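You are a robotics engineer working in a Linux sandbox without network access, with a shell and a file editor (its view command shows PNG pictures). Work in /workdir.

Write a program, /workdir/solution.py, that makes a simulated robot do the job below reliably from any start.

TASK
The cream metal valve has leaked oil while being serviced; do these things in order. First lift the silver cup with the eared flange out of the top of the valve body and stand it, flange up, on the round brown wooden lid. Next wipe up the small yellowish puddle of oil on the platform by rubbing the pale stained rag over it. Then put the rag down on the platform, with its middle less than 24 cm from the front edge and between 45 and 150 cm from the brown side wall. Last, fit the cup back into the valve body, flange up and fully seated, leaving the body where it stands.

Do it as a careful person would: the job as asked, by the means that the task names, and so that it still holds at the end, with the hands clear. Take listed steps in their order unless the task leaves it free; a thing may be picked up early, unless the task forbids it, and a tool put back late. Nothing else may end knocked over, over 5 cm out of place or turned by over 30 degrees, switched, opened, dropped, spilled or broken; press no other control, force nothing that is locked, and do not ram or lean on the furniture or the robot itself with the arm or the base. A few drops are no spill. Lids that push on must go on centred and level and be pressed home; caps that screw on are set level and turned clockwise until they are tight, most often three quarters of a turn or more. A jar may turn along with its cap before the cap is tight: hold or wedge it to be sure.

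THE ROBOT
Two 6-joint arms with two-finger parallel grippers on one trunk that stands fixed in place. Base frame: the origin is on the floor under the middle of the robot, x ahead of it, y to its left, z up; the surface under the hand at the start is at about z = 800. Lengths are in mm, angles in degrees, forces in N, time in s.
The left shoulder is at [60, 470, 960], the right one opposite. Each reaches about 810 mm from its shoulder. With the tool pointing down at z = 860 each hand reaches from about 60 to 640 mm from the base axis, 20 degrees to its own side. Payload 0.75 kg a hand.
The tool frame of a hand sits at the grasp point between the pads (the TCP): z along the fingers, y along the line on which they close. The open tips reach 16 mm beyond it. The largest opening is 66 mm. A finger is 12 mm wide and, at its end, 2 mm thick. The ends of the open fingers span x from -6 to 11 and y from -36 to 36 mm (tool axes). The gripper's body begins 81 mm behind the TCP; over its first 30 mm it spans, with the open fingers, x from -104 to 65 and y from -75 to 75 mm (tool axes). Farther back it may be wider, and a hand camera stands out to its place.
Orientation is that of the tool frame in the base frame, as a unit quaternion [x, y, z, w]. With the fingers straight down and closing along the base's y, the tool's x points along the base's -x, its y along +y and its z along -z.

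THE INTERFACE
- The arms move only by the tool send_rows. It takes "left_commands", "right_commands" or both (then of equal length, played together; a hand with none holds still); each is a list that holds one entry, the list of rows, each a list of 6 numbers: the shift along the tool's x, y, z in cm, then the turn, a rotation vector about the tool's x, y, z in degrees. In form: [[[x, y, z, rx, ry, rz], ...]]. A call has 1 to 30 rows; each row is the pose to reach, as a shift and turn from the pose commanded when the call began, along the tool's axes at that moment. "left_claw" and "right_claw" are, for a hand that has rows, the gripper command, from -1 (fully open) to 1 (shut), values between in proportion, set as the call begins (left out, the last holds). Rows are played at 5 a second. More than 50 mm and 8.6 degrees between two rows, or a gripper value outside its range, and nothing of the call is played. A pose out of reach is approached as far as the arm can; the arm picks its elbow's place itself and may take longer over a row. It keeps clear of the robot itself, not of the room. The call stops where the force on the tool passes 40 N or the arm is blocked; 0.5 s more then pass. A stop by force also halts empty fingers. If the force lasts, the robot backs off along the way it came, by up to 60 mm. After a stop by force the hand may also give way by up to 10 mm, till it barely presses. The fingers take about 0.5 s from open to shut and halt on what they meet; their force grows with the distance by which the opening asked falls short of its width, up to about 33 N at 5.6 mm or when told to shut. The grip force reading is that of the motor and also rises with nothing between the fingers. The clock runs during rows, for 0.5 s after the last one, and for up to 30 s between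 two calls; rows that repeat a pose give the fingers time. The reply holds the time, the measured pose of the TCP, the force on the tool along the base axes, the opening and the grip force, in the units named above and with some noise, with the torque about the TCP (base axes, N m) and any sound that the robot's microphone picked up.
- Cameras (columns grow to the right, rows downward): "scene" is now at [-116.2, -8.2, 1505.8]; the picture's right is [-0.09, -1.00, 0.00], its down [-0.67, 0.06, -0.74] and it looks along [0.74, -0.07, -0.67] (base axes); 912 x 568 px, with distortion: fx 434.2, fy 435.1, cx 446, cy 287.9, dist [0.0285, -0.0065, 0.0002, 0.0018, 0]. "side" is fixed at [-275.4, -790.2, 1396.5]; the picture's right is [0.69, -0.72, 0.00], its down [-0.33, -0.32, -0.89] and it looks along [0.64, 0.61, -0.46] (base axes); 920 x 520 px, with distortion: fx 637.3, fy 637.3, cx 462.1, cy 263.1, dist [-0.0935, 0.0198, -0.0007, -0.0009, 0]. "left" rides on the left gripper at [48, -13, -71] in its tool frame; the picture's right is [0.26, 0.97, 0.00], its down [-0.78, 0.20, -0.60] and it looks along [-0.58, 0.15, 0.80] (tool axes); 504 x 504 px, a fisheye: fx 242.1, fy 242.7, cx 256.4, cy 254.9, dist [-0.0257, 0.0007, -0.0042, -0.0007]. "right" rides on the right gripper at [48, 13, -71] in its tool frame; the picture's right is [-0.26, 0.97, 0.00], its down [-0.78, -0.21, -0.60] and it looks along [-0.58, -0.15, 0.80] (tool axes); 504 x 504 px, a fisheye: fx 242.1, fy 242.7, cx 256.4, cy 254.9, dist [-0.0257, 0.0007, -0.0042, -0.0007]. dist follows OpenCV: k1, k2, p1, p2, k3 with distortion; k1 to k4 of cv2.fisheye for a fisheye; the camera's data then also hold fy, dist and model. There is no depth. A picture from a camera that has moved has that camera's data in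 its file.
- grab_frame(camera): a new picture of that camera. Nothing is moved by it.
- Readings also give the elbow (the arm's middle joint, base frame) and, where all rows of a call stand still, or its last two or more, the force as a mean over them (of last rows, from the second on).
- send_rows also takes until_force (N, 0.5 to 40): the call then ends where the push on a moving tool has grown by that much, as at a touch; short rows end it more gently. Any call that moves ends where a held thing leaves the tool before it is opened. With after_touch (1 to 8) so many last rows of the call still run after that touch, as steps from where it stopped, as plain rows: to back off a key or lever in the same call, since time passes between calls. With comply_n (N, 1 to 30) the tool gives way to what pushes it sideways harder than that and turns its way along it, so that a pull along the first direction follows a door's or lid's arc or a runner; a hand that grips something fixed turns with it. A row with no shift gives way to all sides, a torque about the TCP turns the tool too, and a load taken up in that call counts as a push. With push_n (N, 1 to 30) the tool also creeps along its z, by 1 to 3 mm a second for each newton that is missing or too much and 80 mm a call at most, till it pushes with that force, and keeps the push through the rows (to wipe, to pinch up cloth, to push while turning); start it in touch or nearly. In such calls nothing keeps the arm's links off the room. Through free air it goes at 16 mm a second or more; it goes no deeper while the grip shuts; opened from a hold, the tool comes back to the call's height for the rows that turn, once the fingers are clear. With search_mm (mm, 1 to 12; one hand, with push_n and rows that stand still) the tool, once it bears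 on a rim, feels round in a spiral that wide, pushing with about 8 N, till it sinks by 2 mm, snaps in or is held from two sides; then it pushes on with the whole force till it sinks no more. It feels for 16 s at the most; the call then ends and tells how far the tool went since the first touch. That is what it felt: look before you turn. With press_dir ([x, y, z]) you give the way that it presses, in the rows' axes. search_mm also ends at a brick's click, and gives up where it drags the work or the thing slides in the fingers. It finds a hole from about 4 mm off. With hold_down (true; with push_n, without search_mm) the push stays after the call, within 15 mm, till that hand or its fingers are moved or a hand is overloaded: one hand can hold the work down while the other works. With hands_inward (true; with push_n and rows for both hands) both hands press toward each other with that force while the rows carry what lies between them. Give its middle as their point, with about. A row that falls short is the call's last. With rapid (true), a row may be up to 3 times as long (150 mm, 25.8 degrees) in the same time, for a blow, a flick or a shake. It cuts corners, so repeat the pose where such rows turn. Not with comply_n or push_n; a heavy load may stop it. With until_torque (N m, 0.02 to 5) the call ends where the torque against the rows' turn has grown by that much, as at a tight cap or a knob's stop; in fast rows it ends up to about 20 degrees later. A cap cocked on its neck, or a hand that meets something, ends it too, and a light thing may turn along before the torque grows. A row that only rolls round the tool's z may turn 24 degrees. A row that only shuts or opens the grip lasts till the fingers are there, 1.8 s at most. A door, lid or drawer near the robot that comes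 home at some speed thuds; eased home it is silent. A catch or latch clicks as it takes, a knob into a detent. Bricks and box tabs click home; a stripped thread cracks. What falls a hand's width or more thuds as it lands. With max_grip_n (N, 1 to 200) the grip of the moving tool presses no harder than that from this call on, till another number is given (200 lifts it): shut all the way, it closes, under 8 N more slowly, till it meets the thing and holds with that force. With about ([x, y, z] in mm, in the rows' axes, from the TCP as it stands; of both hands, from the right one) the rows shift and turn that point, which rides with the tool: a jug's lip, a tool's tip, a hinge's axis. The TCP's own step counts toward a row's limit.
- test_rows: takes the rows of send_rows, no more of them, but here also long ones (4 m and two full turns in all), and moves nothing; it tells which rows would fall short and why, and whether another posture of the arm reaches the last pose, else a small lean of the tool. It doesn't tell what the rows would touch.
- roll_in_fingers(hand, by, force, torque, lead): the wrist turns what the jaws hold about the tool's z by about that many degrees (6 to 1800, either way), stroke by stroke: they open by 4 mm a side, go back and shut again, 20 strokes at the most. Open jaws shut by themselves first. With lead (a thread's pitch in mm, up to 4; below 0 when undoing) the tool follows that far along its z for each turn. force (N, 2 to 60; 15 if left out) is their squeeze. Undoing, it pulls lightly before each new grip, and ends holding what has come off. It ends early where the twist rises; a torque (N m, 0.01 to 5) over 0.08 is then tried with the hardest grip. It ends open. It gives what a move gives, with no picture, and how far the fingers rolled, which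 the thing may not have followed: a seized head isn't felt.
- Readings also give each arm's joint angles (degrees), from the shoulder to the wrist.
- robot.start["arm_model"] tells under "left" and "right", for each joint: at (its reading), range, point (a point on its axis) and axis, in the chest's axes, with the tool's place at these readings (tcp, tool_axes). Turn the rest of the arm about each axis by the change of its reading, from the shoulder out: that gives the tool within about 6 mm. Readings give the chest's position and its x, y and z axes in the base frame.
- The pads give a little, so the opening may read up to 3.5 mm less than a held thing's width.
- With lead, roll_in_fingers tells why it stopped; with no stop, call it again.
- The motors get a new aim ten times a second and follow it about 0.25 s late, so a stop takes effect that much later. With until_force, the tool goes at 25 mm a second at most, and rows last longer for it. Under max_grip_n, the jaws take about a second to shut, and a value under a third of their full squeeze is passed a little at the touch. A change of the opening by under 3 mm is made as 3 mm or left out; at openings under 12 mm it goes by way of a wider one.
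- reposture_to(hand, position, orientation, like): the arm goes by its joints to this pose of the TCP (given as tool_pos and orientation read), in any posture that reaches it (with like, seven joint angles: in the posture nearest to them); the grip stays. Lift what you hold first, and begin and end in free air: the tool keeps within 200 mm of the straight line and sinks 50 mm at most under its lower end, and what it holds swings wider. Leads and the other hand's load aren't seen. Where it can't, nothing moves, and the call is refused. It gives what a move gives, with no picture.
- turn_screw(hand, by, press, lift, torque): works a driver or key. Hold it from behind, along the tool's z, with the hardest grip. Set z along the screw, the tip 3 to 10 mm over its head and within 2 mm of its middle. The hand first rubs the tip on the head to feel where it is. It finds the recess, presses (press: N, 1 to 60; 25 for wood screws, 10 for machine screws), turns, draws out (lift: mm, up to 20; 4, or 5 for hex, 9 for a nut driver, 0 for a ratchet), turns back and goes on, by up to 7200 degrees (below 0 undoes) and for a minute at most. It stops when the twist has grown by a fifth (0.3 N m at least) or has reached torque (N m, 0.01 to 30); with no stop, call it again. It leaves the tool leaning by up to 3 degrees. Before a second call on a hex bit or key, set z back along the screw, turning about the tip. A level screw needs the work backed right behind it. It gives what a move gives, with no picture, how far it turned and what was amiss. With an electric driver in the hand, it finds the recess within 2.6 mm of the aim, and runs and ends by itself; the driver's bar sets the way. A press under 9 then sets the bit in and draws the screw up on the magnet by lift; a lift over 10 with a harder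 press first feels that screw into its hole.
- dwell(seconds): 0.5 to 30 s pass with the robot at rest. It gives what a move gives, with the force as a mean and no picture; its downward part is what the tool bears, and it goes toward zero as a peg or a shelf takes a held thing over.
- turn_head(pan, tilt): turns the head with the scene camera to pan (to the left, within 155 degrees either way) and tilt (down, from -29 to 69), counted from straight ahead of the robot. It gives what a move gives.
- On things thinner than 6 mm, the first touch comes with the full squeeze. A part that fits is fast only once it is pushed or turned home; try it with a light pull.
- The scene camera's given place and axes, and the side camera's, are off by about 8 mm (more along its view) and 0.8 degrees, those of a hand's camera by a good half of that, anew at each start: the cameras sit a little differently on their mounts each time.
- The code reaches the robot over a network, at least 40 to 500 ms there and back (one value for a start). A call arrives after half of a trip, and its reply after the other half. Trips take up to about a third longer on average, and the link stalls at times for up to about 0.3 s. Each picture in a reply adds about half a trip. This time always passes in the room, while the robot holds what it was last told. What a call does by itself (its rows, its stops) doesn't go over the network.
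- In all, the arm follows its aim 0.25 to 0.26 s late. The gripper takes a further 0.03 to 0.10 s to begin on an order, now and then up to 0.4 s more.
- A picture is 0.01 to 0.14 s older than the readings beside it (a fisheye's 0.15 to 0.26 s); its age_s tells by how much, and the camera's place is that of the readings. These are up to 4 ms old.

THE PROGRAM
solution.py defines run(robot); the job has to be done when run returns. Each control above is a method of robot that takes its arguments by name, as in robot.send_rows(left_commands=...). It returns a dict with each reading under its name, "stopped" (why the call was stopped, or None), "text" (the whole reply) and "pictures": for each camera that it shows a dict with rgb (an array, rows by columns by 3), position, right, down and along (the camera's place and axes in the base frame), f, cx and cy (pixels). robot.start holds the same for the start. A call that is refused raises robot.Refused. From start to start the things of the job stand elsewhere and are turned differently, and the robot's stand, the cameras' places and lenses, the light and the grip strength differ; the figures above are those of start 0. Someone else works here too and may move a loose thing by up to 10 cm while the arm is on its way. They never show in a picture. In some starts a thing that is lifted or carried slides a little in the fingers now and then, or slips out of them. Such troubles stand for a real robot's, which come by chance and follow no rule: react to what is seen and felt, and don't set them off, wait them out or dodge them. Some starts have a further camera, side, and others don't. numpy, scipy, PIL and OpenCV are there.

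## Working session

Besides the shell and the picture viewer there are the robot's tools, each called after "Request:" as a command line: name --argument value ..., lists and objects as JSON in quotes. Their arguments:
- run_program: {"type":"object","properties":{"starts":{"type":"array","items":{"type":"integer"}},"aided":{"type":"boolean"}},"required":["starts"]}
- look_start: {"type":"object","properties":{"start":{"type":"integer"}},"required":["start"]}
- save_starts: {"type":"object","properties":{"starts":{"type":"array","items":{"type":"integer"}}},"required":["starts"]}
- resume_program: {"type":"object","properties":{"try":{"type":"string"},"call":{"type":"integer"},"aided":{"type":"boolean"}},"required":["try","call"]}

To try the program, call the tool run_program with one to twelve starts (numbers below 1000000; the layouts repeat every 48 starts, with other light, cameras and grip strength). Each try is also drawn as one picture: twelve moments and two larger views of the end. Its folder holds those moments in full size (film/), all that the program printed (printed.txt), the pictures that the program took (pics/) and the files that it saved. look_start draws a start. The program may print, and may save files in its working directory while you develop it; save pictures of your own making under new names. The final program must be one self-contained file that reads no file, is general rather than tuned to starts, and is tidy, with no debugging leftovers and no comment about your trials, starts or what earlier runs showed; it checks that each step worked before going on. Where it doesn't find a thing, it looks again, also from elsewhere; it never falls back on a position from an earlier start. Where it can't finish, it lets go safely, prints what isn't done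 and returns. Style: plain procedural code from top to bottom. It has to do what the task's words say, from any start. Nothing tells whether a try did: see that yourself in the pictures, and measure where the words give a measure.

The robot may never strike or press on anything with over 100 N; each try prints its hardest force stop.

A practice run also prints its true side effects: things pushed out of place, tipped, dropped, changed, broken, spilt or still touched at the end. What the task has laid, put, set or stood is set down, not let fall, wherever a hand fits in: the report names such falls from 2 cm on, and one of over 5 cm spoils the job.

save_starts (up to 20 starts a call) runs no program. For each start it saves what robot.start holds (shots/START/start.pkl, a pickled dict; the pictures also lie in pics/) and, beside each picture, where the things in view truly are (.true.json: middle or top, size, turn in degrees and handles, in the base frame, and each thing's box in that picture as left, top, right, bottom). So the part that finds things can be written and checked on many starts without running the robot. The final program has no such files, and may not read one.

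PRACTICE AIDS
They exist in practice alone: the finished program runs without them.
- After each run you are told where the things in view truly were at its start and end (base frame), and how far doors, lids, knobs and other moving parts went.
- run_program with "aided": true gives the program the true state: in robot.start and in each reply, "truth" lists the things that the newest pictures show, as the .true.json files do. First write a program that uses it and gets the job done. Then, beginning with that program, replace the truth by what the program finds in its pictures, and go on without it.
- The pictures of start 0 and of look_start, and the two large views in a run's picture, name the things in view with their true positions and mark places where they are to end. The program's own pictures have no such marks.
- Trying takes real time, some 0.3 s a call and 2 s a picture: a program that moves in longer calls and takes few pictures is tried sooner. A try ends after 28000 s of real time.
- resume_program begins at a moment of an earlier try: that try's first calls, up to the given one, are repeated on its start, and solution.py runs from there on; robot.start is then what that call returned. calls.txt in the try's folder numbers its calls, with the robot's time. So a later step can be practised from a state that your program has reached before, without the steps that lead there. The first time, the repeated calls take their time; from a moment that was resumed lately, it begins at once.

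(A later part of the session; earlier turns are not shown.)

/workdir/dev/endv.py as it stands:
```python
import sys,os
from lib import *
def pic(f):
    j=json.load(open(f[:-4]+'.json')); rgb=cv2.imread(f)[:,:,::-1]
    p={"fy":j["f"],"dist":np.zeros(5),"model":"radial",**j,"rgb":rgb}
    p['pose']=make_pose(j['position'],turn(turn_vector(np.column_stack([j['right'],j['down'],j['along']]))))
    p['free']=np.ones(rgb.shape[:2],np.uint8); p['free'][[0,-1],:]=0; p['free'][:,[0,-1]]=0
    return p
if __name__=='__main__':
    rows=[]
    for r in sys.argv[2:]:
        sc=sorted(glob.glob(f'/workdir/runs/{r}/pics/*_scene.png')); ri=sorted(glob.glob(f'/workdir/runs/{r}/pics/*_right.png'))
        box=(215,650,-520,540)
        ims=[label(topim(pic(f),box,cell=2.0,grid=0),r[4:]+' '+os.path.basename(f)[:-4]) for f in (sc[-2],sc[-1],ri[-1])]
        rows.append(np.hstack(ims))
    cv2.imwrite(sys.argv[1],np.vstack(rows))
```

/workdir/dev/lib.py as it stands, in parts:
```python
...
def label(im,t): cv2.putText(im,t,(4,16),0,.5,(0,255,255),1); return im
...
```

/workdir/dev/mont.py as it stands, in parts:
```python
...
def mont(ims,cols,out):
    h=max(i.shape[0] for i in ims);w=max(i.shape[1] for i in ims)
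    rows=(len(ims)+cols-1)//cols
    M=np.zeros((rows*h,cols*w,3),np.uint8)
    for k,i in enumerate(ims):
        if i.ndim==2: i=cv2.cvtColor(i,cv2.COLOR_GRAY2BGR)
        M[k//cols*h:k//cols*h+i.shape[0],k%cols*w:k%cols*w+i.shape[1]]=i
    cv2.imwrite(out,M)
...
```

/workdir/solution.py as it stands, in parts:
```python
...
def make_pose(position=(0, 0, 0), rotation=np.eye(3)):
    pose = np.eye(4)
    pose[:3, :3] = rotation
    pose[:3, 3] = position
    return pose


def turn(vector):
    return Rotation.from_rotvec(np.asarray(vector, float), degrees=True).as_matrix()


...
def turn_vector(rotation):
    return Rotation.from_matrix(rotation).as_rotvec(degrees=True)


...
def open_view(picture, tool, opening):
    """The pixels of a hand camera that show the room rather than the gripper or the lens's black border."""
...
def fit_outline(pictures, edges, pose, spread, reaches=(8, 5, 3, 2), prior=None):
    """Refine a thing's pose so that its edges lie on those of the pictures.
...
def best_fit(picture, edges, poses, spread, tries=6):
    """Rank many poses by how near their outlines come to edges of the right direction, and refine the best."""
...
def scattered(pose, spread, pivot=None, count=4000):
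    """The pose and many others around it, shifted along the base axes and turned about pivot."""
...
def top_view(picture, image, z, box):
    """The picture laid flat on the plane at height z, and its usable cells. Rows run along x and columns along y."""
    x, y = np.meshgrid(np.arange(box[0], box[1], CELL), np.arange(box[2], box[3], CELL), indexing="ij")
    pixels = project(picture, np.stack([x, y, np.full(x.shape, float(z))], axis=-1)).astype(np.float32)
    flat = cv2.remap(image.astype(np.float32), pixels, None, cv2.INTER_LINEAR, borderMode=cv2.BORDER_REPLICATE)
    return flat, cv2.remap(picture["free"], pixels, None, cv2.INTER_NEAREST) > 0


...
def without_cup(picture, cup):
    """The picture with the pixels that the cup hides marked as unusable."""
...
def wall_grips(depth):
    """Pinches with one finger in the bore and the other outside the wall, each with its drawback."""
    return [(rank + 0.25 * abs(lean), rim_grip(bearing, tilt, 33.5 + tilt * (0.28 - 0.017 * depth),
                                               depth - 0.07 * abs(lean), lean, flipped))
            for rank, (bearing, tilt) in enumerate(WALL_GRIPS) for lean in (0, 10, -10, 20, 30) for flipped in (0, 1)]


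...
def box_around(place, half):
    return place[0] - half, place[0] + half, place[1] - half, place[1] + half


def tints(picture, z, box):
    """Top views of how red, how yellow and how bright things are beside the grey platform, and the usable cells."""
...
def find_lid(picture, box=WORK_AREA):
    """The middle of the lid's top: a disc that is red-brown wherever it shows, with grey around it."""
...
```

Request:
run_program --starts '[48008,96010,144013,192014,240015,288016,336018,384019,432020,480021,528022,576023]' --aided false

```text
start 48008: the program ran to its end; ended at 559 s after 308 calls; force stops 0; side effects: none; picture: runs/032_start48008/film.png
truly, at the start (base frame, mm): flanged cup middle [422.0, -137.0, 905.0], turned -96.0 degrees; wooden lid middle [402.0, 240.0, 819.0], turned 42.0 degrees; wiping rag middle [579.0, -328.0, 806.0], its own corners [[458.0, -244.0, 801.0], [508.0, -422.0, 801.0], [663.0, -464.0, 801.0], [610.0, -190.0, 801.0]], 78% lying open; platform front strip top [340.0, -200.0, 800.0], turned -90.0 degrees; valve body seat top [430.0, -137.0, 877.0], turned -84.0 degrees; valve body middle [422.0, -137.0, 841.0], turned -84.0 degrees; flake of brake lining middle [548.0, 295.0, 801.0], turned -82.0 degrees; oily cotton waste middle [639.0, 173.0, 819.0]
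truly, at the end (base frame, mm): flanged cup middle [424.0, -137.0, 905.0], turned -97.0 degrees; wooden lid middle [402.0, 240.0, 819.0], turned 42.0 degrees; wiping rag middle [348.0, -488.0, 812.0], its own corners [[303.0, -566.0, 800.0], [374.0, -501.0, 806.0], [389.0, -442.0, 801.0], [337.0, -465.0, 801.0]], 22% lying open; platform front strip top [340.0, -200.0, 800.0], turned -90.0 degrees; valve body seat top [429.0, -137.0, 877.0], turned -84.0 degrees; flake of brake lining middle [548.0, 295.0, 801.0], turned -82.0 degrees; wire brush middle [515.0, -650.0, 820.0], turned -86.0 degrees; degreaser spray trigger middle [527.0, -816.0, 1025.0], turned to -0.0 degrees (shut 0.0, open 20.0); pale cotton waste middle [616.0, 374.0, 825.0]; plaster chip middle [576.0, 249.0, 802.0], turned -60.0 degrees
truly, parts that move: degreaser spray trigger turns from 0 (shut) to 20 (open) degrees: -0 at the start, -0 to -0 on the way, -0 at the end
All done.

start 96010: the program ran to its end; ended at 404 s after 207 calls; force stops 0; side effects: none; picture: runs/032_start96010/film.png
truly, at the start (base frame, mm): flanged cup middle [380.0, 23.0, 905.0], turned 15.0 degrees; wooden lid middle [362.0, 359.0, 819.0], turned 6.0 degrees; wiping rag middle [579.0, -178.0, 806.0], its own corners [[458.0, -94.0, 801.0], [508.0, -272.0, 801.0], [663.0, -314.0, 801.0], [610.0, -40.0, 801.0]], 78% lying open; platform front strip top [340.0, -50.0, 800.0], turned -90.0 degrees; valve body seat top [377.0, 30.0, 877.0], turned 26.0 degrees; valve body middle [380.0, 23.0, 841.0], turned 26.0 degrees
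truly, at the end (base frame, mm): flanged cup middle [381.0, 24.0, 905.0], turned 13.0 degrees; wooden lid middle [362.0, 359.0, 819.0], turned 6.0 degrees; wiping rag middle [343.0, -337.0, 812.0], its own corners [[278.0, -335.0, 801.0], [410.0, -381.0, 807.0], [349.0, -278.0, 800.0], [337.0, -317.0, 801.0]], 21% lying open; platform front strip top [340.0, -50.0, 800.0], turned -90.0 degrees; valve body seat top [378.0, 30.0, 877.0], turned 26.0 degrees; degreaser spray trigger middle [527.0, -666.0, 1025.0], turned to -0.0 degrees (shut 0.0, open 20.0); wire brush middle [515.0, -500.0, 820.0], turned -86.0 degrees; flake of brake lining middle [548.0, 445.0, 801.0], turned -82.0 degrees; degreaser spray middle [540.0, -700.0, 935.0], turned -70.0 degrees; pale cotton waste middle [616.0, 524.0, 825.0]; nut middle [614.0, -515.0, 818.0], turned -50.0 degrees; oily cotton waste middle [639.0, 323.0, 819.0]
truly, parts that move: degreaser spray trigger turns from 0 (shut) to 20 (open) degrees: -0 at the start, -0 to -0 on the way, -0 at the end
All done.

start 144013: the program ran to its end; ended at 519 s after 267 calls; force stops 0; side effects: none; picture: runs/032_start144013/film.png
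truly, at the start (base frame, mm): flanged cup middle [470.0, 1.0, 905.0], turned 87.0 degrees; wooden lid middle [436.0, 227.0, 819.0], turned -101.0 degrees; wiping rag middle [579.0, -278.0, 806.0], its own corners [[458.0, -193.0, 801.0], [508.0, -372.0, 801.0], [663.0, -414.0, 801.0], [610.0, -140.0, 801.0]], 78% lying open; platform front strip top [340.0, -150.0, 800.0], turned -90.0 degrees; valve body seat top [462.0, 1.0, 877.0], turned 99.0 degrees; valve body middle [470.0, 1.0, 841.0], turned 99.0 degrees
truly, at the end (base frame, mm): flanged cup middle [470.0, 1.0, 905.0], turned 89.0 degrees; wooden lid middle [436.0, 227.0, 819.0], turned -101.0 degrees; wiping rag middle [329.0, -441.0, 812.0], its own corners [[268.0, -445.0, 801.0], [349.0, -481.0, 804.0], [357.0, -389.0, 803.0], [322.0, -400.0, 800.0]], 22% lying open; platform front strip top [340.0, -150.0, 800.0], turned -90.0 degrees; valve body seat top [463.0, 0.0, 877.0], turned 100.0 degrees; degreaser spray trigger middle [527.0, -766.0, 1025.0], turned to -0.0 degrees (shut 0.0, open 20.0); wire brush middle [515.0, -600.0, 820.0], turned -86.0 degrees; flake of brake lining middle [548.0, 346.0, 801.0], turned -82.0 degrees; pale cotton waste middle [616.0, 424.0, 825.0]; nut middle [614.0, -615.0, 818.0], turned -50.0 degrees; degreaser spray middle [540.0, -800.0, 935.0], turned -70.0 degrees
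truly, parts that move: degreaser spray trigger turns from 0 (shut) to 20 (open) degrees: -0 at the start, -0 to -0 on the way, -0 at the end
row 4 steps farther than a row can; nothing moved
All done.

start 192014: the program ran to its end; ended at 423 s after 216 calls; force stops 0; side effects: none; picture: runs/032_start192014/film.png
truly, at the start (base frame, mm): flanged cup middle [466.0, 45.0, 905.0], turned 76.0 degrees; wooden lid middle [308.0, 215.0, 819.0], turned -103.0 degrees; wiping rag middle [579.0, -328.0, 806.0], its own corners [[458.0, -243.0, 801.0], [508.0, -422.0, 801.0], [663.0, -464.0, 801.0], [610.0, -190.0, 801.0]], 78% lying open; platform front strip top [340.0, -200.0, 800.0], turned -90.0 degrees; valve body seat top [458.0, 46.0, 877.0], turned 88.0 degrees; valve body middle [466.0, 44.0, 841.0], turned 88.0 degrees; stone mortar middle [719.0, 640.0, 859.0], turned -90.0 degrees; pale cotton waste middle [616.0, 374.0, 825.0]
truly, at the end (base frame, mm): flanged cup middle [465.0, 44.0, 905.0], turned 65.0 degrees; wooden lid middle [308.0, 215.0, 819.0], turned -103.0 degrees; wiping rag middle [338.0, -479.0, 812.0], its own corners [[350.0, -583.0, 801.0], [392.0, -481.0, 820.0], [399.0, -453.0, 800.0], [319.0, -479.0, 804.0]], 22% lying open; platform front strip top [340.0, -200.0, 800.0], turned -90.0 degrees; valve body seat top [460.0, 45.0, 877.0], turned 87.0 degrees; wire brush middle [515.0, -650.0, 820.0], turned -86.0 degrees; flake of brake lining middle [548.0, 296.0, 801.0], turned -82.0 degrees; degreaser spray trigger middle [527.0, -816.0, 1025.0], turned to -0.0 degrees (shut 0.0, open 20.0); pale cotton waste middle [616.0, 374.0, 825.0]; plaster chip middle [576.0, 249.0, 802.0], turned -60.0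 degrees
truly, parts that move: degreaser spray trigger turns from 0 (shut) to 20 (open) degrees: -0 at the start, -0 to -0 on the way, -0 at the end
All done.

start 240015: the program ran to its end; ended at 422 s after 209 calls; force stops 0; side effects: none; picture: runs/032_start240015/film.png
truly, at the start (base frame, mm): flanged cup middle [413.0, 108.0, 905.0], turned -18.0 degrees; wooden lid middle [291.0, 291.0, 819.0], turned 81.0 degrees; wiping rag middle [579.0, -328.0, 806.0], its own corners [[458.0, -243.0, 801.0], [508.0, -422.0, 801.0], [663.0, -464.0, 801.0], [610.0, -190.0, 801.0]], 78% lying open; platform front strip top [340.0, -200.0, 800.0], turned -90.0 degrees; valve body seat top [414.0, 116.0, 877.0], turned -6.0 degrees; valve body middle [412.0, 109.0, 841.0], turned -6.0 degrees; flake of brake lining middle [548.0, 296.0, 801.0], turned -82.0 degrees; oily cotton waste middle [639.0, 173.0, 819.0]
truly, at the end (base frame, mm): flanged cup middle [413.0, 110.0, 905.0], turned -18.0 degrees; wooden lid middle [291.0, 291.0, 819.0], turned 81.0 degrees; wiping rag middle [347.0, -478.0, 812.0], its own corners [[364.0, -527.0, 801.0], [347.0, -488.0, 803.0], [389.0, -416.0, 800.0], [308.0, -491.0, 802.0]], 20% lying open; platform front strip top [340.0, -200.0, 800.0], turned -90.0 degrees; valve body seat top [414.0, 116.0, 877.0], turned -6.0 degrees; wire brush middle [515.0, -650.0, 820.0], turned -86.0 degrees; flake of brake lining middle [548.0, 296.0, 801.0], turned -82.0 degrees; degreaser spray trigger middle [527.0, -816.0, 1025.0], turned to -0.0 degrees (shut 0.0, open 20.0); pale cotton waste middle [616.0, 374.0, 825.0]; valve body middle [412.0, 109.0, 841.0], turned -6.0 degrees; plaster chip middle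 [576.0, 249.0, 802.0], turned -60.0 degrees
truly, parts that move: degreaser spray trigger turns from 0 (shut) to 20 (open) degrees: -0 at the start, -0 to -0 on the way, -0 at the end
All done.

start 288016: the program ran to its end; ended at 469 s after 210 calls; force stops 0; side effects: none; picture: runs/032_start288016/film.png
truly, at the start (base frame, mm): flanged cup middle [317.0, 88.0, 905.0], turned 128.0 degrees; wooden lid middle [315.0, 324.0, 819.0], turned -172.0 degrees; wiping rag middle [579.0, -278.0, 806.0], its own corners [[458.0, -193.0, 801.0], [508.0, -372.0, 801.0], [663.0, -414.0, 801.0], [610.0, -140.0, 801.0]], 78% lying open; platform front strip top [340.0, -150.0, 800.0], turned -90.0 degrees; valve body seat top [311.0, 83.0, 877.0], turned 140.0 degrees; valve body middle [317.0, 88.0, 841.0], turned 140.0 degrees; flake of brake lining middle [548.0, 346.0, 801.0], turned -82.0 degrees; oily cotton waste middle [639.0, 223.0, 819.0]
truly, at the end (base frame, mm): flanged cup middle [316.0, 87.0, 905.0], turned 128.0 degrees; wooden lid middle [315.0, 324.0, 819.0], turned -171.0 degrees; wiping rag middle [314.0, -426.0, 813.0], its own corners [[337.0, -494.0, 800.0], [360.0, -413.0, 815.0], [374.0, -366.0, 800.0], [342.0, -423.0, 804.0]], 22% lying open; platform front strip top [340.0, -150.0, 800.0], turned -90.0 degrees; valve body seat top [311.0, 83.0, 877.0], turned 140.0 degrees; degreaser spray trigger middle [527.0, -766.0, 1025.0], turned to -0.0 degrees (shut 0.0, open 20.0); flake of brake lining middle [548.0, 346.0, 801.0], turned -82.0 degrees; wire brush middle [515.0, -600.0, 820.0], turned -86.0 degrees; pale cotton waste middle [616.0, 424.0, 825.0]; plaster chip middle [576.0, 299.0, 802.0],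 turned -60.0 degrees; valve body middle [317.0, 88.0, 841.0], turned 140.0 degrees
truly, parts that move: degreaser spray trigger turns from 0 (shut) to 20 (open) degrees: -0 at the start, -0 to -0 on the way, -0 at the end
All done.

start 336018: the program ran to its end; ended at 448 s after 216 calls; force stops 0; side effects: none; picture: runs/032_start336018/film.png
truly, at the start (base frame, mm): flanged cup middle [433.0, 126.0, 905.0], turned 143.0 degrees; wooden lid middle [270.0, 275.0, 819.0], turned 158.0 degrees; wiping rag middle [579.0, -178.0, 806.0], its own corners [[458.0, -93.0, 801.0], [508.0, -272.0, 801.0], [663.0, -314.0, 801.0], [610.0, -40.0, 801.0]], 78% lying open; platform front strip top [340.0, -50.0, 800.0], turned -90.0 degrees; valve body seat top [429.0, 119.0, 877.0], turned 155.0 degrees; valve body middle [433.0, 126.0, 841.0], turned 155.0 degrees; oily cotton waste middle [639.0, 323.0, 819.0]; flake of brake lining middle [548.0, 446.0, 801.0], turned -82.0 degrees
truly, at the end (base frame, mm): flanged cup middle [435.0, 126.0, 905.0], turned 143.0 degrees; wooden lid middle [270.0, 275.0, 819.0], turned 158.0 degrees; wiping rag middle [348.0, -325.0, 812.0], its own corners [[334.0, -418.0, 801.0], [361.0, -361.0, 809.0], [375.0, -298.0, 802.0], [351.0, -329.0, 804.0]], 22% lying open; platform front strip top [340.0, -50.0, 800.0], turned -90.0 degrees; valve body seat top [431.0, 120.0, 877.0], turned 155.0 degrees; degreaser spray trigger middle [527.0, -666.0, 1025.0], turned to -0.0 degrees (shut 0.0, open 20.0); wire brush middle [515.0, -500.0, 820.0], turned -86.0 degrees; flake of brake lining middle [548.0, 446.0, 801.0], turned -82.0 degrees; degreaser spray middle [540.0, -700.0, 935.0], turned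 -70.0 degrees; plaster chip middle [576.0, 399.0, 802.0], turned -60.0 degrees; pale cotton waste middle [616.0, 524.0, 825.0]; nut middle [614.0, -515.0, 818.0], turned -50.0 degrees; valve body middle [435.0, 126.0, 841.0], turned 155.0 degrees; lid middle [670.0, -675.0, 953.0], turned 110.0 degrees; steel parts dish middle [640.0, -530.0, 821.0], turned -90.0 degrees; oily cotton waste middle [639.0, 323.0, 819.0]
truly, parts that move: degreaser spray trigger turns from 0 (shut) to 20 (open) degrees: -0 at the start, -0 to -0 on the way, -0 at the end
All done.

start 384019: the program ran to its end; ended at 596 s after 304 calls; force stops 0; side effects: none; picture: runs/032_start384019/film.png
truly, at the start (base frame, mm): flanged cup middle [444.0, -61.0, 905.0], turned 33.0 degrees; wooden lid middle [295.0, 269.0, 819.0], turned -44.0 degrees; wiping rag middle [579.0, -328.0, 806.0], its own corners [[458.0, -243.0, 801.0], [508.0, -422.0, 801.0], [663.0, -464.0, 801.0], [610.0, -190.0, 801.0]], 78% lying open; platform front strip top [340.0, -200.0, 800.0], turned -90.0 degrees; valve body seat top [439.0, -55.0, 877.0], turned 45.0 degrees; valve body middle [444.0, -61.0, 841.0], turned 45.0 degrees; flake of brake lining middle [548.0, 296.0, 801.0], turned -82.0 degrees; oily cotton waste middle [639.0, 173.0, 819.0]
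truly, at the end (base frame, mm): flanged cup middle [445.0, -58.0, 905.0], turned 32.0 degrees; wooden lid middle [295.0, 269.0, 819.0], turned -44.0 degrees; wiping rag middle [349.0, -483.0, 814.0], its own corners [[275.0, -568.0, 801.0], [362.0, -490.0, 800.0], [407.0, -440.0, 800.0], [347.0, -496.0, 800.0]], 24% lying open; platform front strip top [340.0, -200.0, 800.0], turned -90.0 degrees; valve body seat top [440.0, -54.0, 877.0], turned 45.0 degrees; flake of brake lining middle [548.0, 296.0, 801.0], turned -82.0 degrees; pale cotton waste middle [616.0, 374.0, 825.0]; wire brush middle [515.0, -650.0, 820.0], turned -86.0 degrees; degreaser spray trigger middle [527.0, -816.0, 1025.0], turned to -0.0 degrees (shut 0.0, open 20.0); plaster chip middle [576.0, 249.0, 802.0], turned -60.0 degrees
truly, parts that move: degreaser spray trigger turns from 0 (shut) to 20 (open) degrees: -0 at the start, -0 to -0 on the way, -0 at the end
All done.

start 432020: the program ran to its end; ended at 407 s after 215 calls; force stops 0; side effects: none; picture: runs/032_start432020/film.png
truly, at the start (base frame, mm): flanged cup middle [380.0, 109.0, 905.0], turned -144.0 degrees; wooden lid middle [308.0, 327.0, 819.0], turned 144.0 degrees; wiping rag middle [579.0, -178.0, 806.0], its own corners [[458.0, -94.0, 801.0], [508.0, -272.0, 801.0], [663.0, -314.0, 801.0], [610.0, -40.0, 801.0]], 78% lying open; platform front strip top [340.0, -50.0, 800.0], turned -90.0 degrees; valve body seat top [386.0, 104.0, 877.0], turned -132.0 degrees; valve body middle [381.0, 110.0, 841.0], turned -132.0 degrees
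truly, at the end (base frame, mm): flanged cup middle [381.0, 109.0, 905.0], turned -142.0 degrees; wooden lid middle [308.0, 327.0, 819.0], turned 144.0 degrees; wiping rag middle [318.0, -329.0, 813.0], its own corners [[276.0, -359.0, 800.0], [369.0, -347.0, 811.0], [346.0, -269.0, 801.0], [343.0, -334.0, 800.0]], 20% lying open; platform front strip top [340.0, -50.0, 800.0], turned -90.0 degrees; valve body seat top [386.0, 103.0, 877.0], turned -132.0 degrees; degreaser spray trigger middle [527.0, -666.0, 1025.0], turned to -0.0 degrees (shut 0.0, open 20.0); wire brush middle [515.0, -500.0, 820.0], turned -86.0 degrees; degreaser spray middle [540.0, -700.0, 935.0], turned -70.0 degrees; flake of brake lining middle [548.0, 445.0, 801.0], turned -82.0 degrees; plaster chip middle [576.0, 399.0, 802.0], turned -60.0 degrees; nut middle [614.0, -515.0, 818.0], turned -50.0 degrees; valve body middle [381.0, 109.0, 841.0], turned -132.0 degrees; pale cotton waste middle [616.0, 524.0, 825.0]; lid middle [670.0, -675.0, 953.0], turned 110.0 degrees; steel parts dish middle [640.0, -530.0, 821.0], turned -90.0 degrees; nut middle [640.0, -560.0, 818.0], turned -90.0 degrees
truly, parts that move: degreaser spray trigger turns from 0 (shut) to 20 (open) degrees: -0 at the start, -0 to -0 on the way, -0 at the end
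All done.

start 480021: the program ran to its end; ended at 395 s after 209 calls; force stops 0; side effects: none; picture: runs/032_start480021/film.png
truly, at the start (base frame, mm): flanged cup middle [387.0, 15.0, 905.0], turned 39.0 degrees; wooden lid middle [362.0, 222.0, 819.0], turned 129.0 degrees; wiping rag middle [579.0, -278.0, 806.0], its own corners [[458.0, -194.0, 801.0], [508.0, -372.0, 801.0], [663.0, -414.0, 801.0], [610.0, -140.0, 801.0]], 78% lying open; platform front strip top [340.0, -150.0, 800.0], turned -90.0 degrees; valve body seat top [382.0, 21.0, 877.0], turned 51.0 degrees; valve body middle [387.0, 15.0, 841.0], turned 51.0 degrees
truly, at the end (base frame, mm): flanged cup middle [385.0, 16.0, 905.0], turned 38.0 degrees; wooden lid middle [362.0, 222.0, 819.0], turned 129.0 degrees; wiping rag middle [341.0, -430.0, 814.0], its own corners [[276.0, -439.0, 801.0], [382.0, -453.0, 800.0], [384.0, -390.0, 801.0], [359.0, -430.0, 807.0]], 23% lying open; platform front strip top [340.0, -150.0, 800.0], turned -90.0 degrees; valve body seat top [382.0, 21.0, 877.0], turned 51.0 degrees; degreaser spray trigger middle [527.0, -766.0, 1025.0], turned to -0.0 degrees (shut 0.0, open 20.0); wire brush middle [515.0, -600.0, 820.0], turned -86.0 degrees; flake of brake lining middle [548.0, 345.0, 801.0], turned -82.0 degrees; pale cotton waste middle [616.0, 424.0, 825.0]; plaster chip middle [576.0, 299.0, 802.0], turned -60.0 degrees
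truly, parts that move: degreaser spray trigger turns from 0 (shut) to 20 (open) degrees: -0 at the start, -0 to -0 on the way, -0 at the end
All done.

start 528022: the program ran to its end; ended at 389 s after 205 calls; force stops 0; side effects: none; picture: runs/032_start528022/film.png
truly, at the start (base frame, mm): flanged cup middle [397.0, 15.0, 905.0], turned -96.0 degrees; wooden lid middle [413.0, 205.0, 819.0], turned -145.0 degrees; wiping rag middle [579.0, -278.0, 806.0], its own corners [[458.0, -194.0, 801.0], [508.0, -372.0, 801.0], [663.0, -414.0, 801.0], [610.0, -140.0, 801.0]], 78% lying open; platform front strip top [340.0, -150.0, 800.0], turned -90.0 degrees; valve body seat top [405.0, 15.0, 877.0], turned -85.0 degrees; valve body middle [397.0, 15.0, 841.0], turned -85.0 degrees
truly, at the end (base frame, mm): flanged cup middle [399.0, 15.0, 905.0], turned -96.0 degrees; wooden lid middle [413.0, 205.0, 819.0], turned -145.0 degrees; wiping rag middle [332.0, -427.0, 811.0], its own corners [[336.0, -543.0, 801.0], [335.0, -444.0, 806.0], [388.0, -372.0, 800.0], [346.0, -424.0, 800.0]], 27% lying open; platform front strip top [340.0, -150.0, 800.0], turned -90.0 degrees; valve body seat top [405.0, 15.0, 877.0], turned -84.0 degrees; degreaser spray trigger middle [527.0, -766.0, 1025.0], turned to -0.0 degrees (shut 0.0, open 20.0); wire brush middle [515.0, -600.0, 820.0], turned -86.0 degrees; flake of brake lining middle [548.0, 345.0, 801.0], turned -82.0 degrees; pale cotton waste middle [616.0, 424.0, 825.0]; plaster chip middle [576.0, 299.0, 802.0], turned -60.0 degrees; nut middle [614.0, -615.0, 818.0], turned -50.0 degrees
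truly, parts that move: degreaser spray trigger turns from 0 (shut) to 20 (open) degrees: -0 at the start, -0 to -0 on the way, -0 at the end
All done.

start 576023: the program ran to its end; ended at 445 s after 213 calls; force stops 0; side effects: none; picture: runs/032_start576023/film.png
truly, at the start (base frame, mm): flanged cup middle [455.0, -18.0, 905.0], turned 60.0 degrees; wooden lid middle [279.0, 268.0, 819.0], turned -106.0 degrees; wiping rag middle [579.0, -228.0, 806.0], its own corners [[458.0, -143.0, 801.0], [508.0, -322.0, 801.0], [663.0, -364.0, 801.0], [610.0, -90.0, 801.0]], 78% lying open; platform front strip top [340.0, -100.0, 800.0], turned -90.0 degrees; valve body seat top [447.0, -15.0, 877.0], turned 72.0 degrees; valve body middle [454.0, -18.0, 841.0], turned 72.0 degrees
truly, at the end (base frame, mm): flanged cup middle [454.0, -19.0, 905.0], turned 62.0 degrees; wooden lid middle [279.0, 268.0, 819.0], turned -106.0 degrees; wiping rag middle [330.0, -380.0, 812.0], its own corners [[270.0, -388.0, 802.0], [353.0, -424.0, 805.0], [386.0, -332.0, 800.0], [332.0, -368.0, 803.0]], 24% lying open; platform front strip top [340.0, -100.0, 800.0], turned -90.0 degrees; valve body seat top [449.0, -15.0, 877.0], turned 74.0 degrees; degreaser spray trigger middle [527.0, -716.0, 1025.0], turned to -0.0 degrees (shut 0.0, open 20.0); wire brush middle [515.0, -550.0, 820.0], turned -86.0 degrees; flake of brake lining middle [548.0, 396.0, 801.0], turned -82.0 degrees; degreaser spray middle [540.0, -750.0, 935.0], turned -70.0 degrees; pale cotton waste middle [616.0, 474.0, 825.0]; nut middle [614.0, -565.0, 818.0], turned -50.0 degrees
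truly, parts that move: degreaser spray trigger turns from 0 (shut) to 20 (open) degrees: -0 at the start, -0 to -0 on the way, -0 at the end
All done.
```

```bash
cd /workdir/runs/032_start144013; grep -n -v -E 's (send_rows|dwell|grab_frame|turn_head)$' calls.txt; awk '{printf "%s:%s:%s ",$1,$2,substr($4,1,1)}' calls.txt | fold -w 220; echo; ls pics/*.png | xargs -n1 basename | sed 's/.png//' | tr '\n' ' '
```

```text
1:5.9:s 2:7.4:s 3:8.6:d 4:8.7:g 5:10.3:s 6:11.5:d 7:11.7:g 8:16.5:s 9:18.0:s 10:19.2:d 11:19.3:g 12:21.7:s 13:22.9:d 14:23.1:g 15:24.8:t 16:25.0:g 17:30.8:s 18:31.9:s 19:33.0:d 20:33.2:g 21:37.8:s 22:39.0:d 23:39.1:g 24:
46.0:s 25:47.6:s 26:48.8:d 27:49.0:g 28:53.9:s 29:55.0:d 30:55.2:g 31:62.3:s 32:66.4:s 33:70.6:s 34:71.7:s 35:72.8:d 36:73.0:g 37:78.3:s 38:79.6:d 39:79.7:g 40:87.0:s 41:88.6:s 42:89.8:d 43:90.0:g 44:94.9:s 45:96.0:d 46:
96.2:g 47:103.5:s 48:106.9:s 49:108.5:t 50:108.6:g 51:110.3:t 52:110.5:g 53:111.8:t 54:112.0:g 55:113.3:t 56:113.5:g 57:113.8:g 58:117.1:s 59:123.3:s 60:127.0:s 61:128.8:s 62:130.0:d 63:130.2:g 64:132.5:s 65:134.2:s 66:1
35.4:d 67:135.6:g 68:137.8:s 69:139.5:s 70:140.7:d 71:140.9:g 72:142.7:s 73:144.0:s 74:145.5:s 75:146.8:s 76:148.4:s 77:150.3:s 78:151.6:d 79:151.8:g 80:157.9:s 81:159.0:s 82:160.2:d 83:160.3:g 84:162.4:s 85:167.7:s 86:1
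68.8:s 87:169.9:t 88:170.1:g 89:173.6:s 90:175.1:s 91:176.8:s 92:178.3:s 93:179.8:s 94:181.3:s 95:182.8:s 96:184.3:s 97:185.8:s 98:187.5:s 99:189.0:s 100:190.9:s 101:193.0:s 102:194.4:s 103:196.1:s 104:199.6:s 105:201.0:
d 106:201.2:g 107:203.4:s 108:204.4:s 109:205.7:t 110:205.8:g 111:208.0:s 112:211.5:s 113:213.0:s 114:214.7:s 115:215.8:d 116:216.0:g 117:218.2:s 118:219.8:s 119:221.0:d 120:221.2:g 121:223.4:s 122:225.1:s 123:226.2:d 12
4:226.4:g 125:228.3:s 126:229.8:s 127:231.1:s 128:232.6:s 129:234.3:s 130:235.4:d 131:235.6:g 132:237.8:s 133:241.1:s 134:242.2:s 135:243.3:d 136:243.5:g 137:245.3:d 138:245.5:g 139:247.3:s 140:248.6:s 141:249.7:s 142:25
0.9:d 143:251.1:g 144:253.9:s 145:255.4:s 146:256.6:d 147:256.8:g 148:259.1:s 149:260.6:s 150:262.1:s 151:263.4:s 152:264.9:s 153:266.4:s 154:267.9:s 155:269.8:s 156:271.9:s 157:273.4:s 158:274.7:s 159:276.8:s 160:277.9:
d 161:278.1:g 162:281.4:s 163:282.6:t 164:282.8:g 165:286.2:s 166:287.3:s 167:288.4:d 168:288.6:g 169:292.1:s 170:293.3:t 171:293.5:g 172:295.0:s 173:296.2:t 174:296.3:g 175:300.0:s 176:301.7:s 177:302.9:d 178:303.1:g 17
9:305.3:s 180:307.1:s 181:308.8:s 182:314.9:s 183:316.6:s 184:317.9:s 185:323.4:s 186:326.1:s 187:327.8:s 188:329.5:s 189:335.6:s 190:341.8:s 191:347.9:s 192:354.0:s 193:360.2:s 194:364.0:s 195:365.7:s 196:367.0:s 197:36
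8.7:s 198:370.4:s 199:376.5:s 200:382.6:s 201:388.8:s 202:394.9:s 203:401.0:s 204:407.1:s 205:409.2:s 206:410.9:s 207:415.4:s 208:417.6:s 209:420.3:s 210:422.4:s 211:424.3:s 212:429.2:s 213:430.4:d 214:430.5:g 215:431.7:
s 216:432.8:s 217:435.9:s 218:437.1:t 219:437.3:g 220:440.6:s 221:442.9:s 222:444.1:s 223:445.9:s 224:447.0:d 225:447.2:g 226:449.4:s 227:451.1:s 228:452.3:d 229:452.4:g 230:454.7:s 231:456.4:s 232:457.6:d 233:457.7:g 23
4:459.9:s 235:461.4:s 236:462.7:s 237:464.4:s 238:466.3:s 239:467.6:d 240:467.8:g 241:469.8:s 242:474.4:s 243:475.6:d 244:475.7:g 245:481.9:s 246:483.4:s 247:484.6:d 248:484.8:g 249:486.9:s 250:488.3:s 251:489.8:s 252:49
1.1:s 253:492.4:s 254:493.9:s 255:495.4:s 256:496.8:s 257:498.7:s 258:500.8:s 259:502.3:s 260:503.5:s 261:509.6:s 262:511.3:s 263:512.5:d 264:512.6:g 265:517.6:s 266:518.7:s 
000_left 000_right 000_scene 000_side 005_left 009_left 014_right 018_right 020_scene 025_right 029_right 034_right 038_right 046_left 050_left 055_left 059_left 064_scene 066_scene 068_scene 070_scene 071_scene 079_left 083_left 088_left 097_left 102_left 108_scene 130_left 134_scene 140_left 145_left 149_left 157_left 163_left 165_left 170_left 175_left 190_left 193_scene 197_right 200_scene 203_scene 207_right 249_right 254_scene 260_left 264_left 268_left 276_left 280_left 284_left 302_left 
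```

View /workdir/runs/032_start144013/film.png

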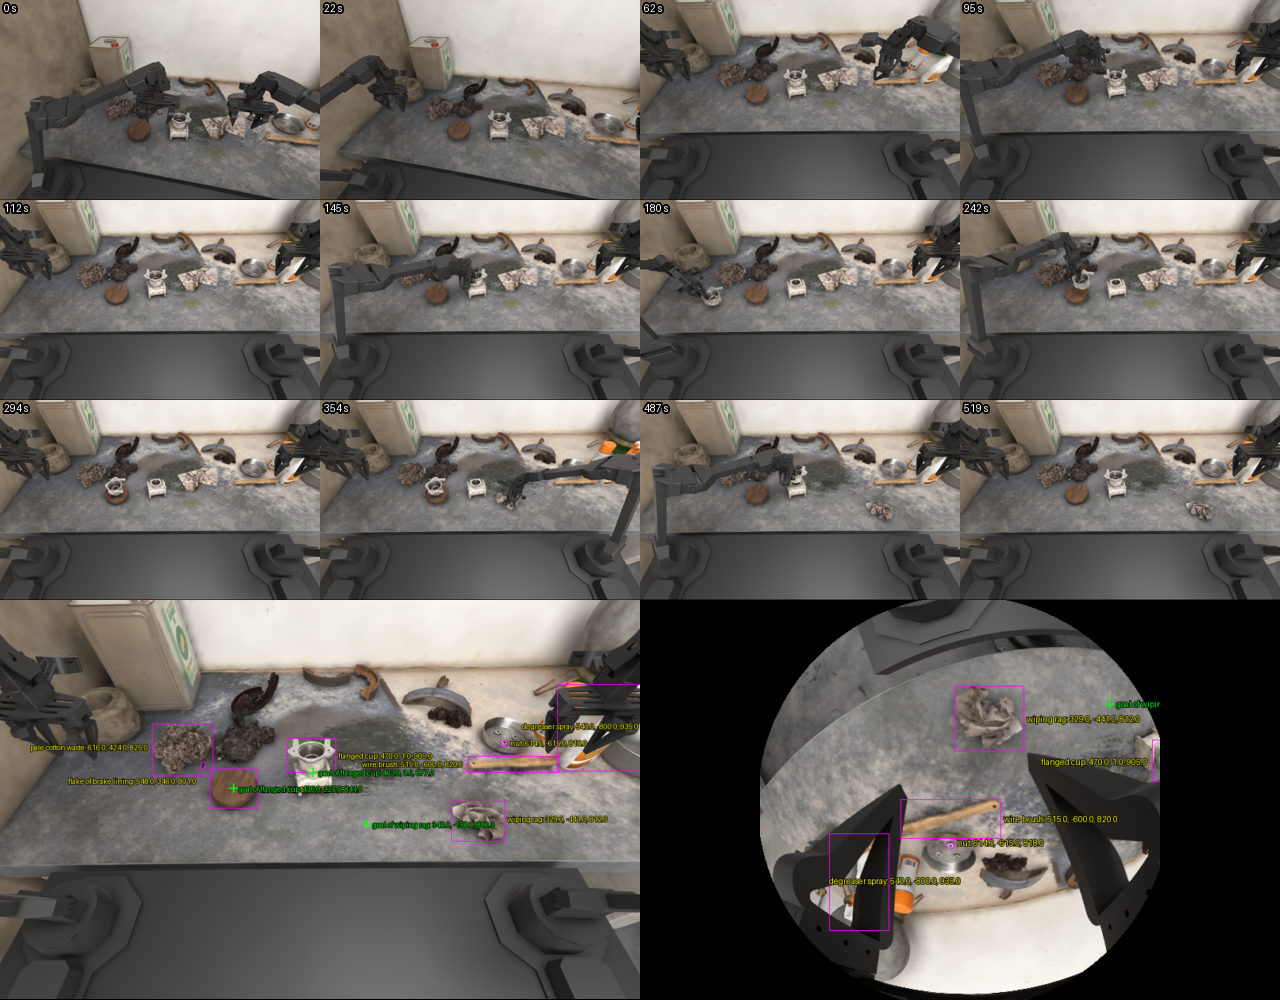

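```bash
cd /workdir/dev; python3 - <<'EOF'
from endv import *
ims=[]
for n in ('102_left','163_left','165_left','170_left'):
    p=pic(f'/workdir/runs/032_start144013/pics/{n}.png'); ims.append(label(np.ascontiguousarray(p['rgb'][:,:,::-1]),n))
mont([cv2.resize(i,(400,400)) for i in ims],4,'/tmp/a.png')
EOF
grep -n "def set_on_lid" -A14 p*.py; grep -n "^def follow" -A26 p*.py | cut -c1-150; cat ed.py
```

```text
p7_cup.py:210:def set_on_lid(bot, things):
p7_cup.py-211-    """Take the held cup over the lid and lower it until the lid bears it."""
p7_cup.py-212-    for _ in range(6):
p7_cup.py-213-        lid = things["lid"]
p7_cup.py-214-        picture = hover(bot, upright_at(bot, lid), ring(LID_RADIUS, lid[2], 36, centre=lid[:2])[0])
p7_cup.py-215-        seen = find_lid(picture, box_around(lid, 130))
p7_cup.py-216-        log('  lid seen', lid, seen)
p7_cup.py-217-        things["lid"] = locate_lid(bot, lid, held_cup(bot)) if seen is None else seen
p7_cup.py-218-        goal = upright_at(bot, things["lid"])
p7_cup.py-219-        if length(things["lid"] - lid) < 15.0 and poise(bot, goal) and lower(bot, goal, (14, 6, 0, -5, -10, -15)):
p7_cup.py-220-            return
p7_cup.py-221-    raise Mishap("The cup doesn't come to stand on the lid.")
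p7_cup.py-222-
p7_cup.py-223-
p7_cup.py-224-def set_in_body(bot, things):
p2_arm.py:63:def follow(bot, hand, path, rest=1, **options):
p2_arm.py-64-    """Play a list of joint angles, leading each joint by its play in the way that it has to go."""
p2_arm.py-65-    start = joint_angles(bot, hand)
p2_arm.py-66-    lead = bot["slack"][hand]
p2_arm.py-67-    offset = JOINT_SAG - bot["bias"][hand]
p2_arm.py-68-    back = np.linalg.inv(forward(bot, hand, start + offset + lead)[0])
p2_arm.py-69-    track = np.vstack([start, path])
p2_arm.py-70-    rows = []
p2_arm.py-71-    for index in range(1, len(track)):
p2_arm.py-72-        ahead = track[min(index + 2, len(track) - 1)] - track[index - 1]
p2_arm.py-73-        urge = np.clip((np.abs(ahead) - 0.05) / 0.35, 0.0, 1.0)
p2_arm.py-74-        lead = lead + urge * (np.sign(ahead) * JOINT_PLAY - lead)
p2_arm.py-75-        row = back @ forward(bot, hand, track[index] + offset + lead)[0]
p2_arm.py-76-        rows.append([float(value) for value in np.r_[row[:3, 3] / 10.0, turn_vector(row[:3, :3])]])
p2_arm.py-77-    bot["read"] = bot["robot"].send_rows(**{hand + "_commands": [rows + rows[-1:] * rest]}, **options)
p2_arm.py-78-    reached = joint_angles(bot, hand)
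p2_arm.py-79-    log_follow(bot, hand, start, track[-1], reached, lead, rest, options)
p2_arm.py-80-    moved = np.clip((np.abs(reached - start) - 0.08) / 0.15, 0.0, 1.0)
p2_arm.py-81-    way = np.sign(np.where(np.abs(reached - start) > 1.0, lead, reached - start))
p2_arm.py-82-    stuck = np.clip(lead + track[-1] - reached, -JOINT_PLAY, JOINT_PLAY)
p2_arm.py-83-    bot["slack"][hand] = stuck + moved * (way * JOINT_PLAY - stuck)
p2_arm.py-84-    if bot["read"]["stopped"]:
p2_arm.py-85-        bot["slack"][hand] = np.clip(-JOINT_SAG, -JOINT_PLAY, JOINT_PLAY)
p2_arm.py-86-        log('  STOPPED', reached, bot["read"][hand + "_contact_force"], bot["read"]["stopped"])
p2_arm.py-87-    return bot["read"]["stopped"]
p2_arm.py-88-
p2_arm.py-89-
def rep(f,*pairs):
    s=open(f).read()
    for a,b in zip(pairs[::2],pairs[1::2]):
        assert s.count(a)==1,(f,a,s.count(a))
        s=s.replace(a,b)
    open(f,'w').write(s)
def fn(f,name,new):
    import re
    s=open(f).read(); a=s.index('def %s('%name); m=re.search(r'\n\n\n',s[a:]); b=a+m.end() if m else len(s)
    open(f,'w').write(s[:a]+(new.strip('\n')+'\n\n\n' if new else '')+s[b:])
```

View /tmp/a.png

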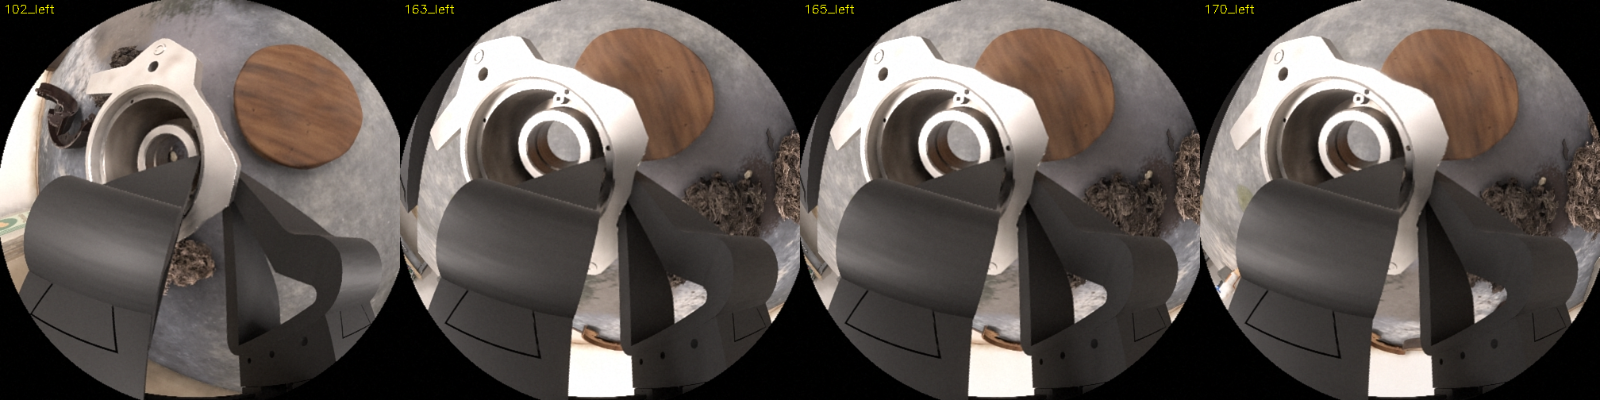

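```bash
cd /workdir/dev; cmp ../solution.py final_v1.py && echo unchanged; cat > handpic.py <<'EOF'
from endv import *
MOUNT={'left':([48,-13,-71],[[.26,.97,0],[-.78,.2,-.6],[-.58,.15,.8]]),'right':([48,13,-71],[[-.26,.97,0],[-.78,-.21,-.6],[-.58,-.15,.8]])}
def handpic(f,opening=4.0):
    p=pic(f); at,ax=MOUNT['left' if 'left' in f else 'right']
    p['tool']=p['pose']@np.linalg.inv(make_pose(at,turn(turn_vector(np.array(ax).T))))
    p['grey']=ndimage.gaussian_filter(np.sqrt(p['rgb'].mean(axis=2)),0.7)
    p['free']=open_view(p,p['tool'],opening); p['free'][[0,-1],:]=0; p['free'][:,[0,-1]]=0
    return p
def heldcup(p):
    poses=np.concatenate([scattered(p['tool']@np.linalg.inv(g),[6,6,6,6,6,6],pivot=p['tool'][:3,3],count=1) for _,g in wall_grips(22.5)])
    fits=[fit_outline([p],cup_edges,k,[20]*6,(16,10,6)) for k in poses]
    fits=[best_fit(p,cup_edges,scattered(k,[5,5,5,8,8,8],count=1000),[20]*6,2) for k,_ in sorted(fits,key=lambda f:-f[1])[:3]]
    return max(fits,key=lambda f:f[1])
EOF
python3 - <<'EOF'
from handpic import *
ims=[]
for n in ('102_left','163_left'):
    p=handpic(f'/workdir/runs/032_start144013/pics/{n}.png'); cup,sh=heldcup(p); q=without_cup(p,cup)
    lid=np.array([436,227,838.]); box=np.add(box_around(lid,130),[-70,70,-70,70])
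    plat,fr=top_view(q,q['rgb'],800,(260,500,-500,560))
    red,_,br,free=tints(q,832,box)
    print(n,round(sh,2),cup[:3,3],find_lid(q,box_around(lid,130)),'grey',np.median(plat[fr],axis=0),fr.sum()*4,'lid red/bright',np.percentile(red[free&(red>.16)],[10,50,90]),np.percentile(br[free&(red>.2)],[10,50,90]))
    flat,_=top_view(q,q['rgb'][:,:,::-1],832,box); flat[~free]*=.3
    brown=np.clip((red-.16)/.03,0,1)*((br<1.2)&free)
    ims+=[cv2.resize(flat.astype(np.uint8),(300,300)),cv2.resize((brown*255).astype(np.uint8),(300,300))]
mont(ims,4,'/tmp/a.png')
EOF
```

```text
unchangedTraceback (most recent call last):
  File "<stdin>", line 8, in <module>
    return _quantile_unchecked(
        a, q, axis, out, overwrite_input, method, keepdims, weights)
    return _ureduce(a,
                    func=_quantile_ureduce_func,
    ...<5 lines>...
                    overwrite_input=overwrite_input,
                    method=method)
    r = func(a, **kwargs)
    result = _quantile(arr,
                       quantiles=q,
    ...<2 lines>...
                       out=out,
                       weights=wgt)
    slices_having_nans = np.isnan(arr[-1, ...])
                                  ~~~^^^^^^^^^
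IndexError: index -1 is out of bounds for axis 0 with size 0
```

View /tmp/a.png

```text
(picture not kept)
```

```bash
cd /workdir/dev; python3 - <<'EOF'
from handpic import *
for n in ('102_left','163_left'):
    p=handpic(f'/workdir/runs/032_start144013/pics/{n}.png'); cup,sh=heldcup(p); q=without_cup(p,cup)
    lid=np.array([436,227,838.])
    plat,fr=top_view(q,q['rgb'],800,(260,500,-500,560)); v=plat[fr]
    print(n,round(sh,2),find_lid(q,box_around(lid,130)),'grey',np.median(v,axis=0),'area',fr.sum()*4,'share brown',np.mean(v[:,0]/v[:,1]>1.2).round(2))
EOF
ls /workdir/runs | cut -c1-3 | uniq -c | tr '\n' ';'; ls /workdir/runs/*/s0*.pkl 2>/dev/null | cut -d/ -f4 | cut -c1-3 | uniq -c | tr '\n' ';'; grep -n "snap(" p*.py | cut -c1-140; ls *.py | tr '\n' ' '
```

```text
102_left 0.79 None grey [135.41 102.84  82.51] area 37188 share brown 0.46
163_left 0.73 [444. 233. 838.] grey [169.38 161.19 155.23] area 61732 share brown 0.18
      1 003;      3 004;      3 005;      1 006;      1 007;      1 008;      1 009;      1 010;      1 011;      1 012;      1 013;      1 014;      4 015;      1 016;      1 017;      1 018;      1 019;     12 020;      1 021;      1 022;     10 023;      4 024;      4 025;      8 026;      6 027;      6 028;      4 029;     12 030;     12 031;     12 032;     63 005;     25 006;     13 007;     34 008;     36 009;     66 010;      9 011;     16 012;     12 013;     42 014;    233 015;      9 018;     18 019;    414 020;      8 021;     14 022;    355 023;    183 024;    340 025;    341 026;    219 027;    302 028;    227 029;ba.py base.py brief.py circ.py dbg.py dbg_old.py drop.py e1.py e2.py e3.py e4.py e5.py e6.py e7.py e8.py e9.py ed.py endv.py final_v1.py fing.py fing2.py fr.py fr2.py geo.py handpic.py lib.py lint.py mkfinal.py mont.py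 nowipe.py oilv.py p1_head.py p2_arm.py p3_cam.py p4_things.py p5_find.py p6_look.py p7_cup.py p8_rag.py p9_job.py pre.py ragdrop.py rec.py t1.py t10.py t11.py t12.py t13.py t14.py t15.py t16.py t17.py t2.py t3.py t4.py t5.py t6.py t7.py t8.py t9.py 
```

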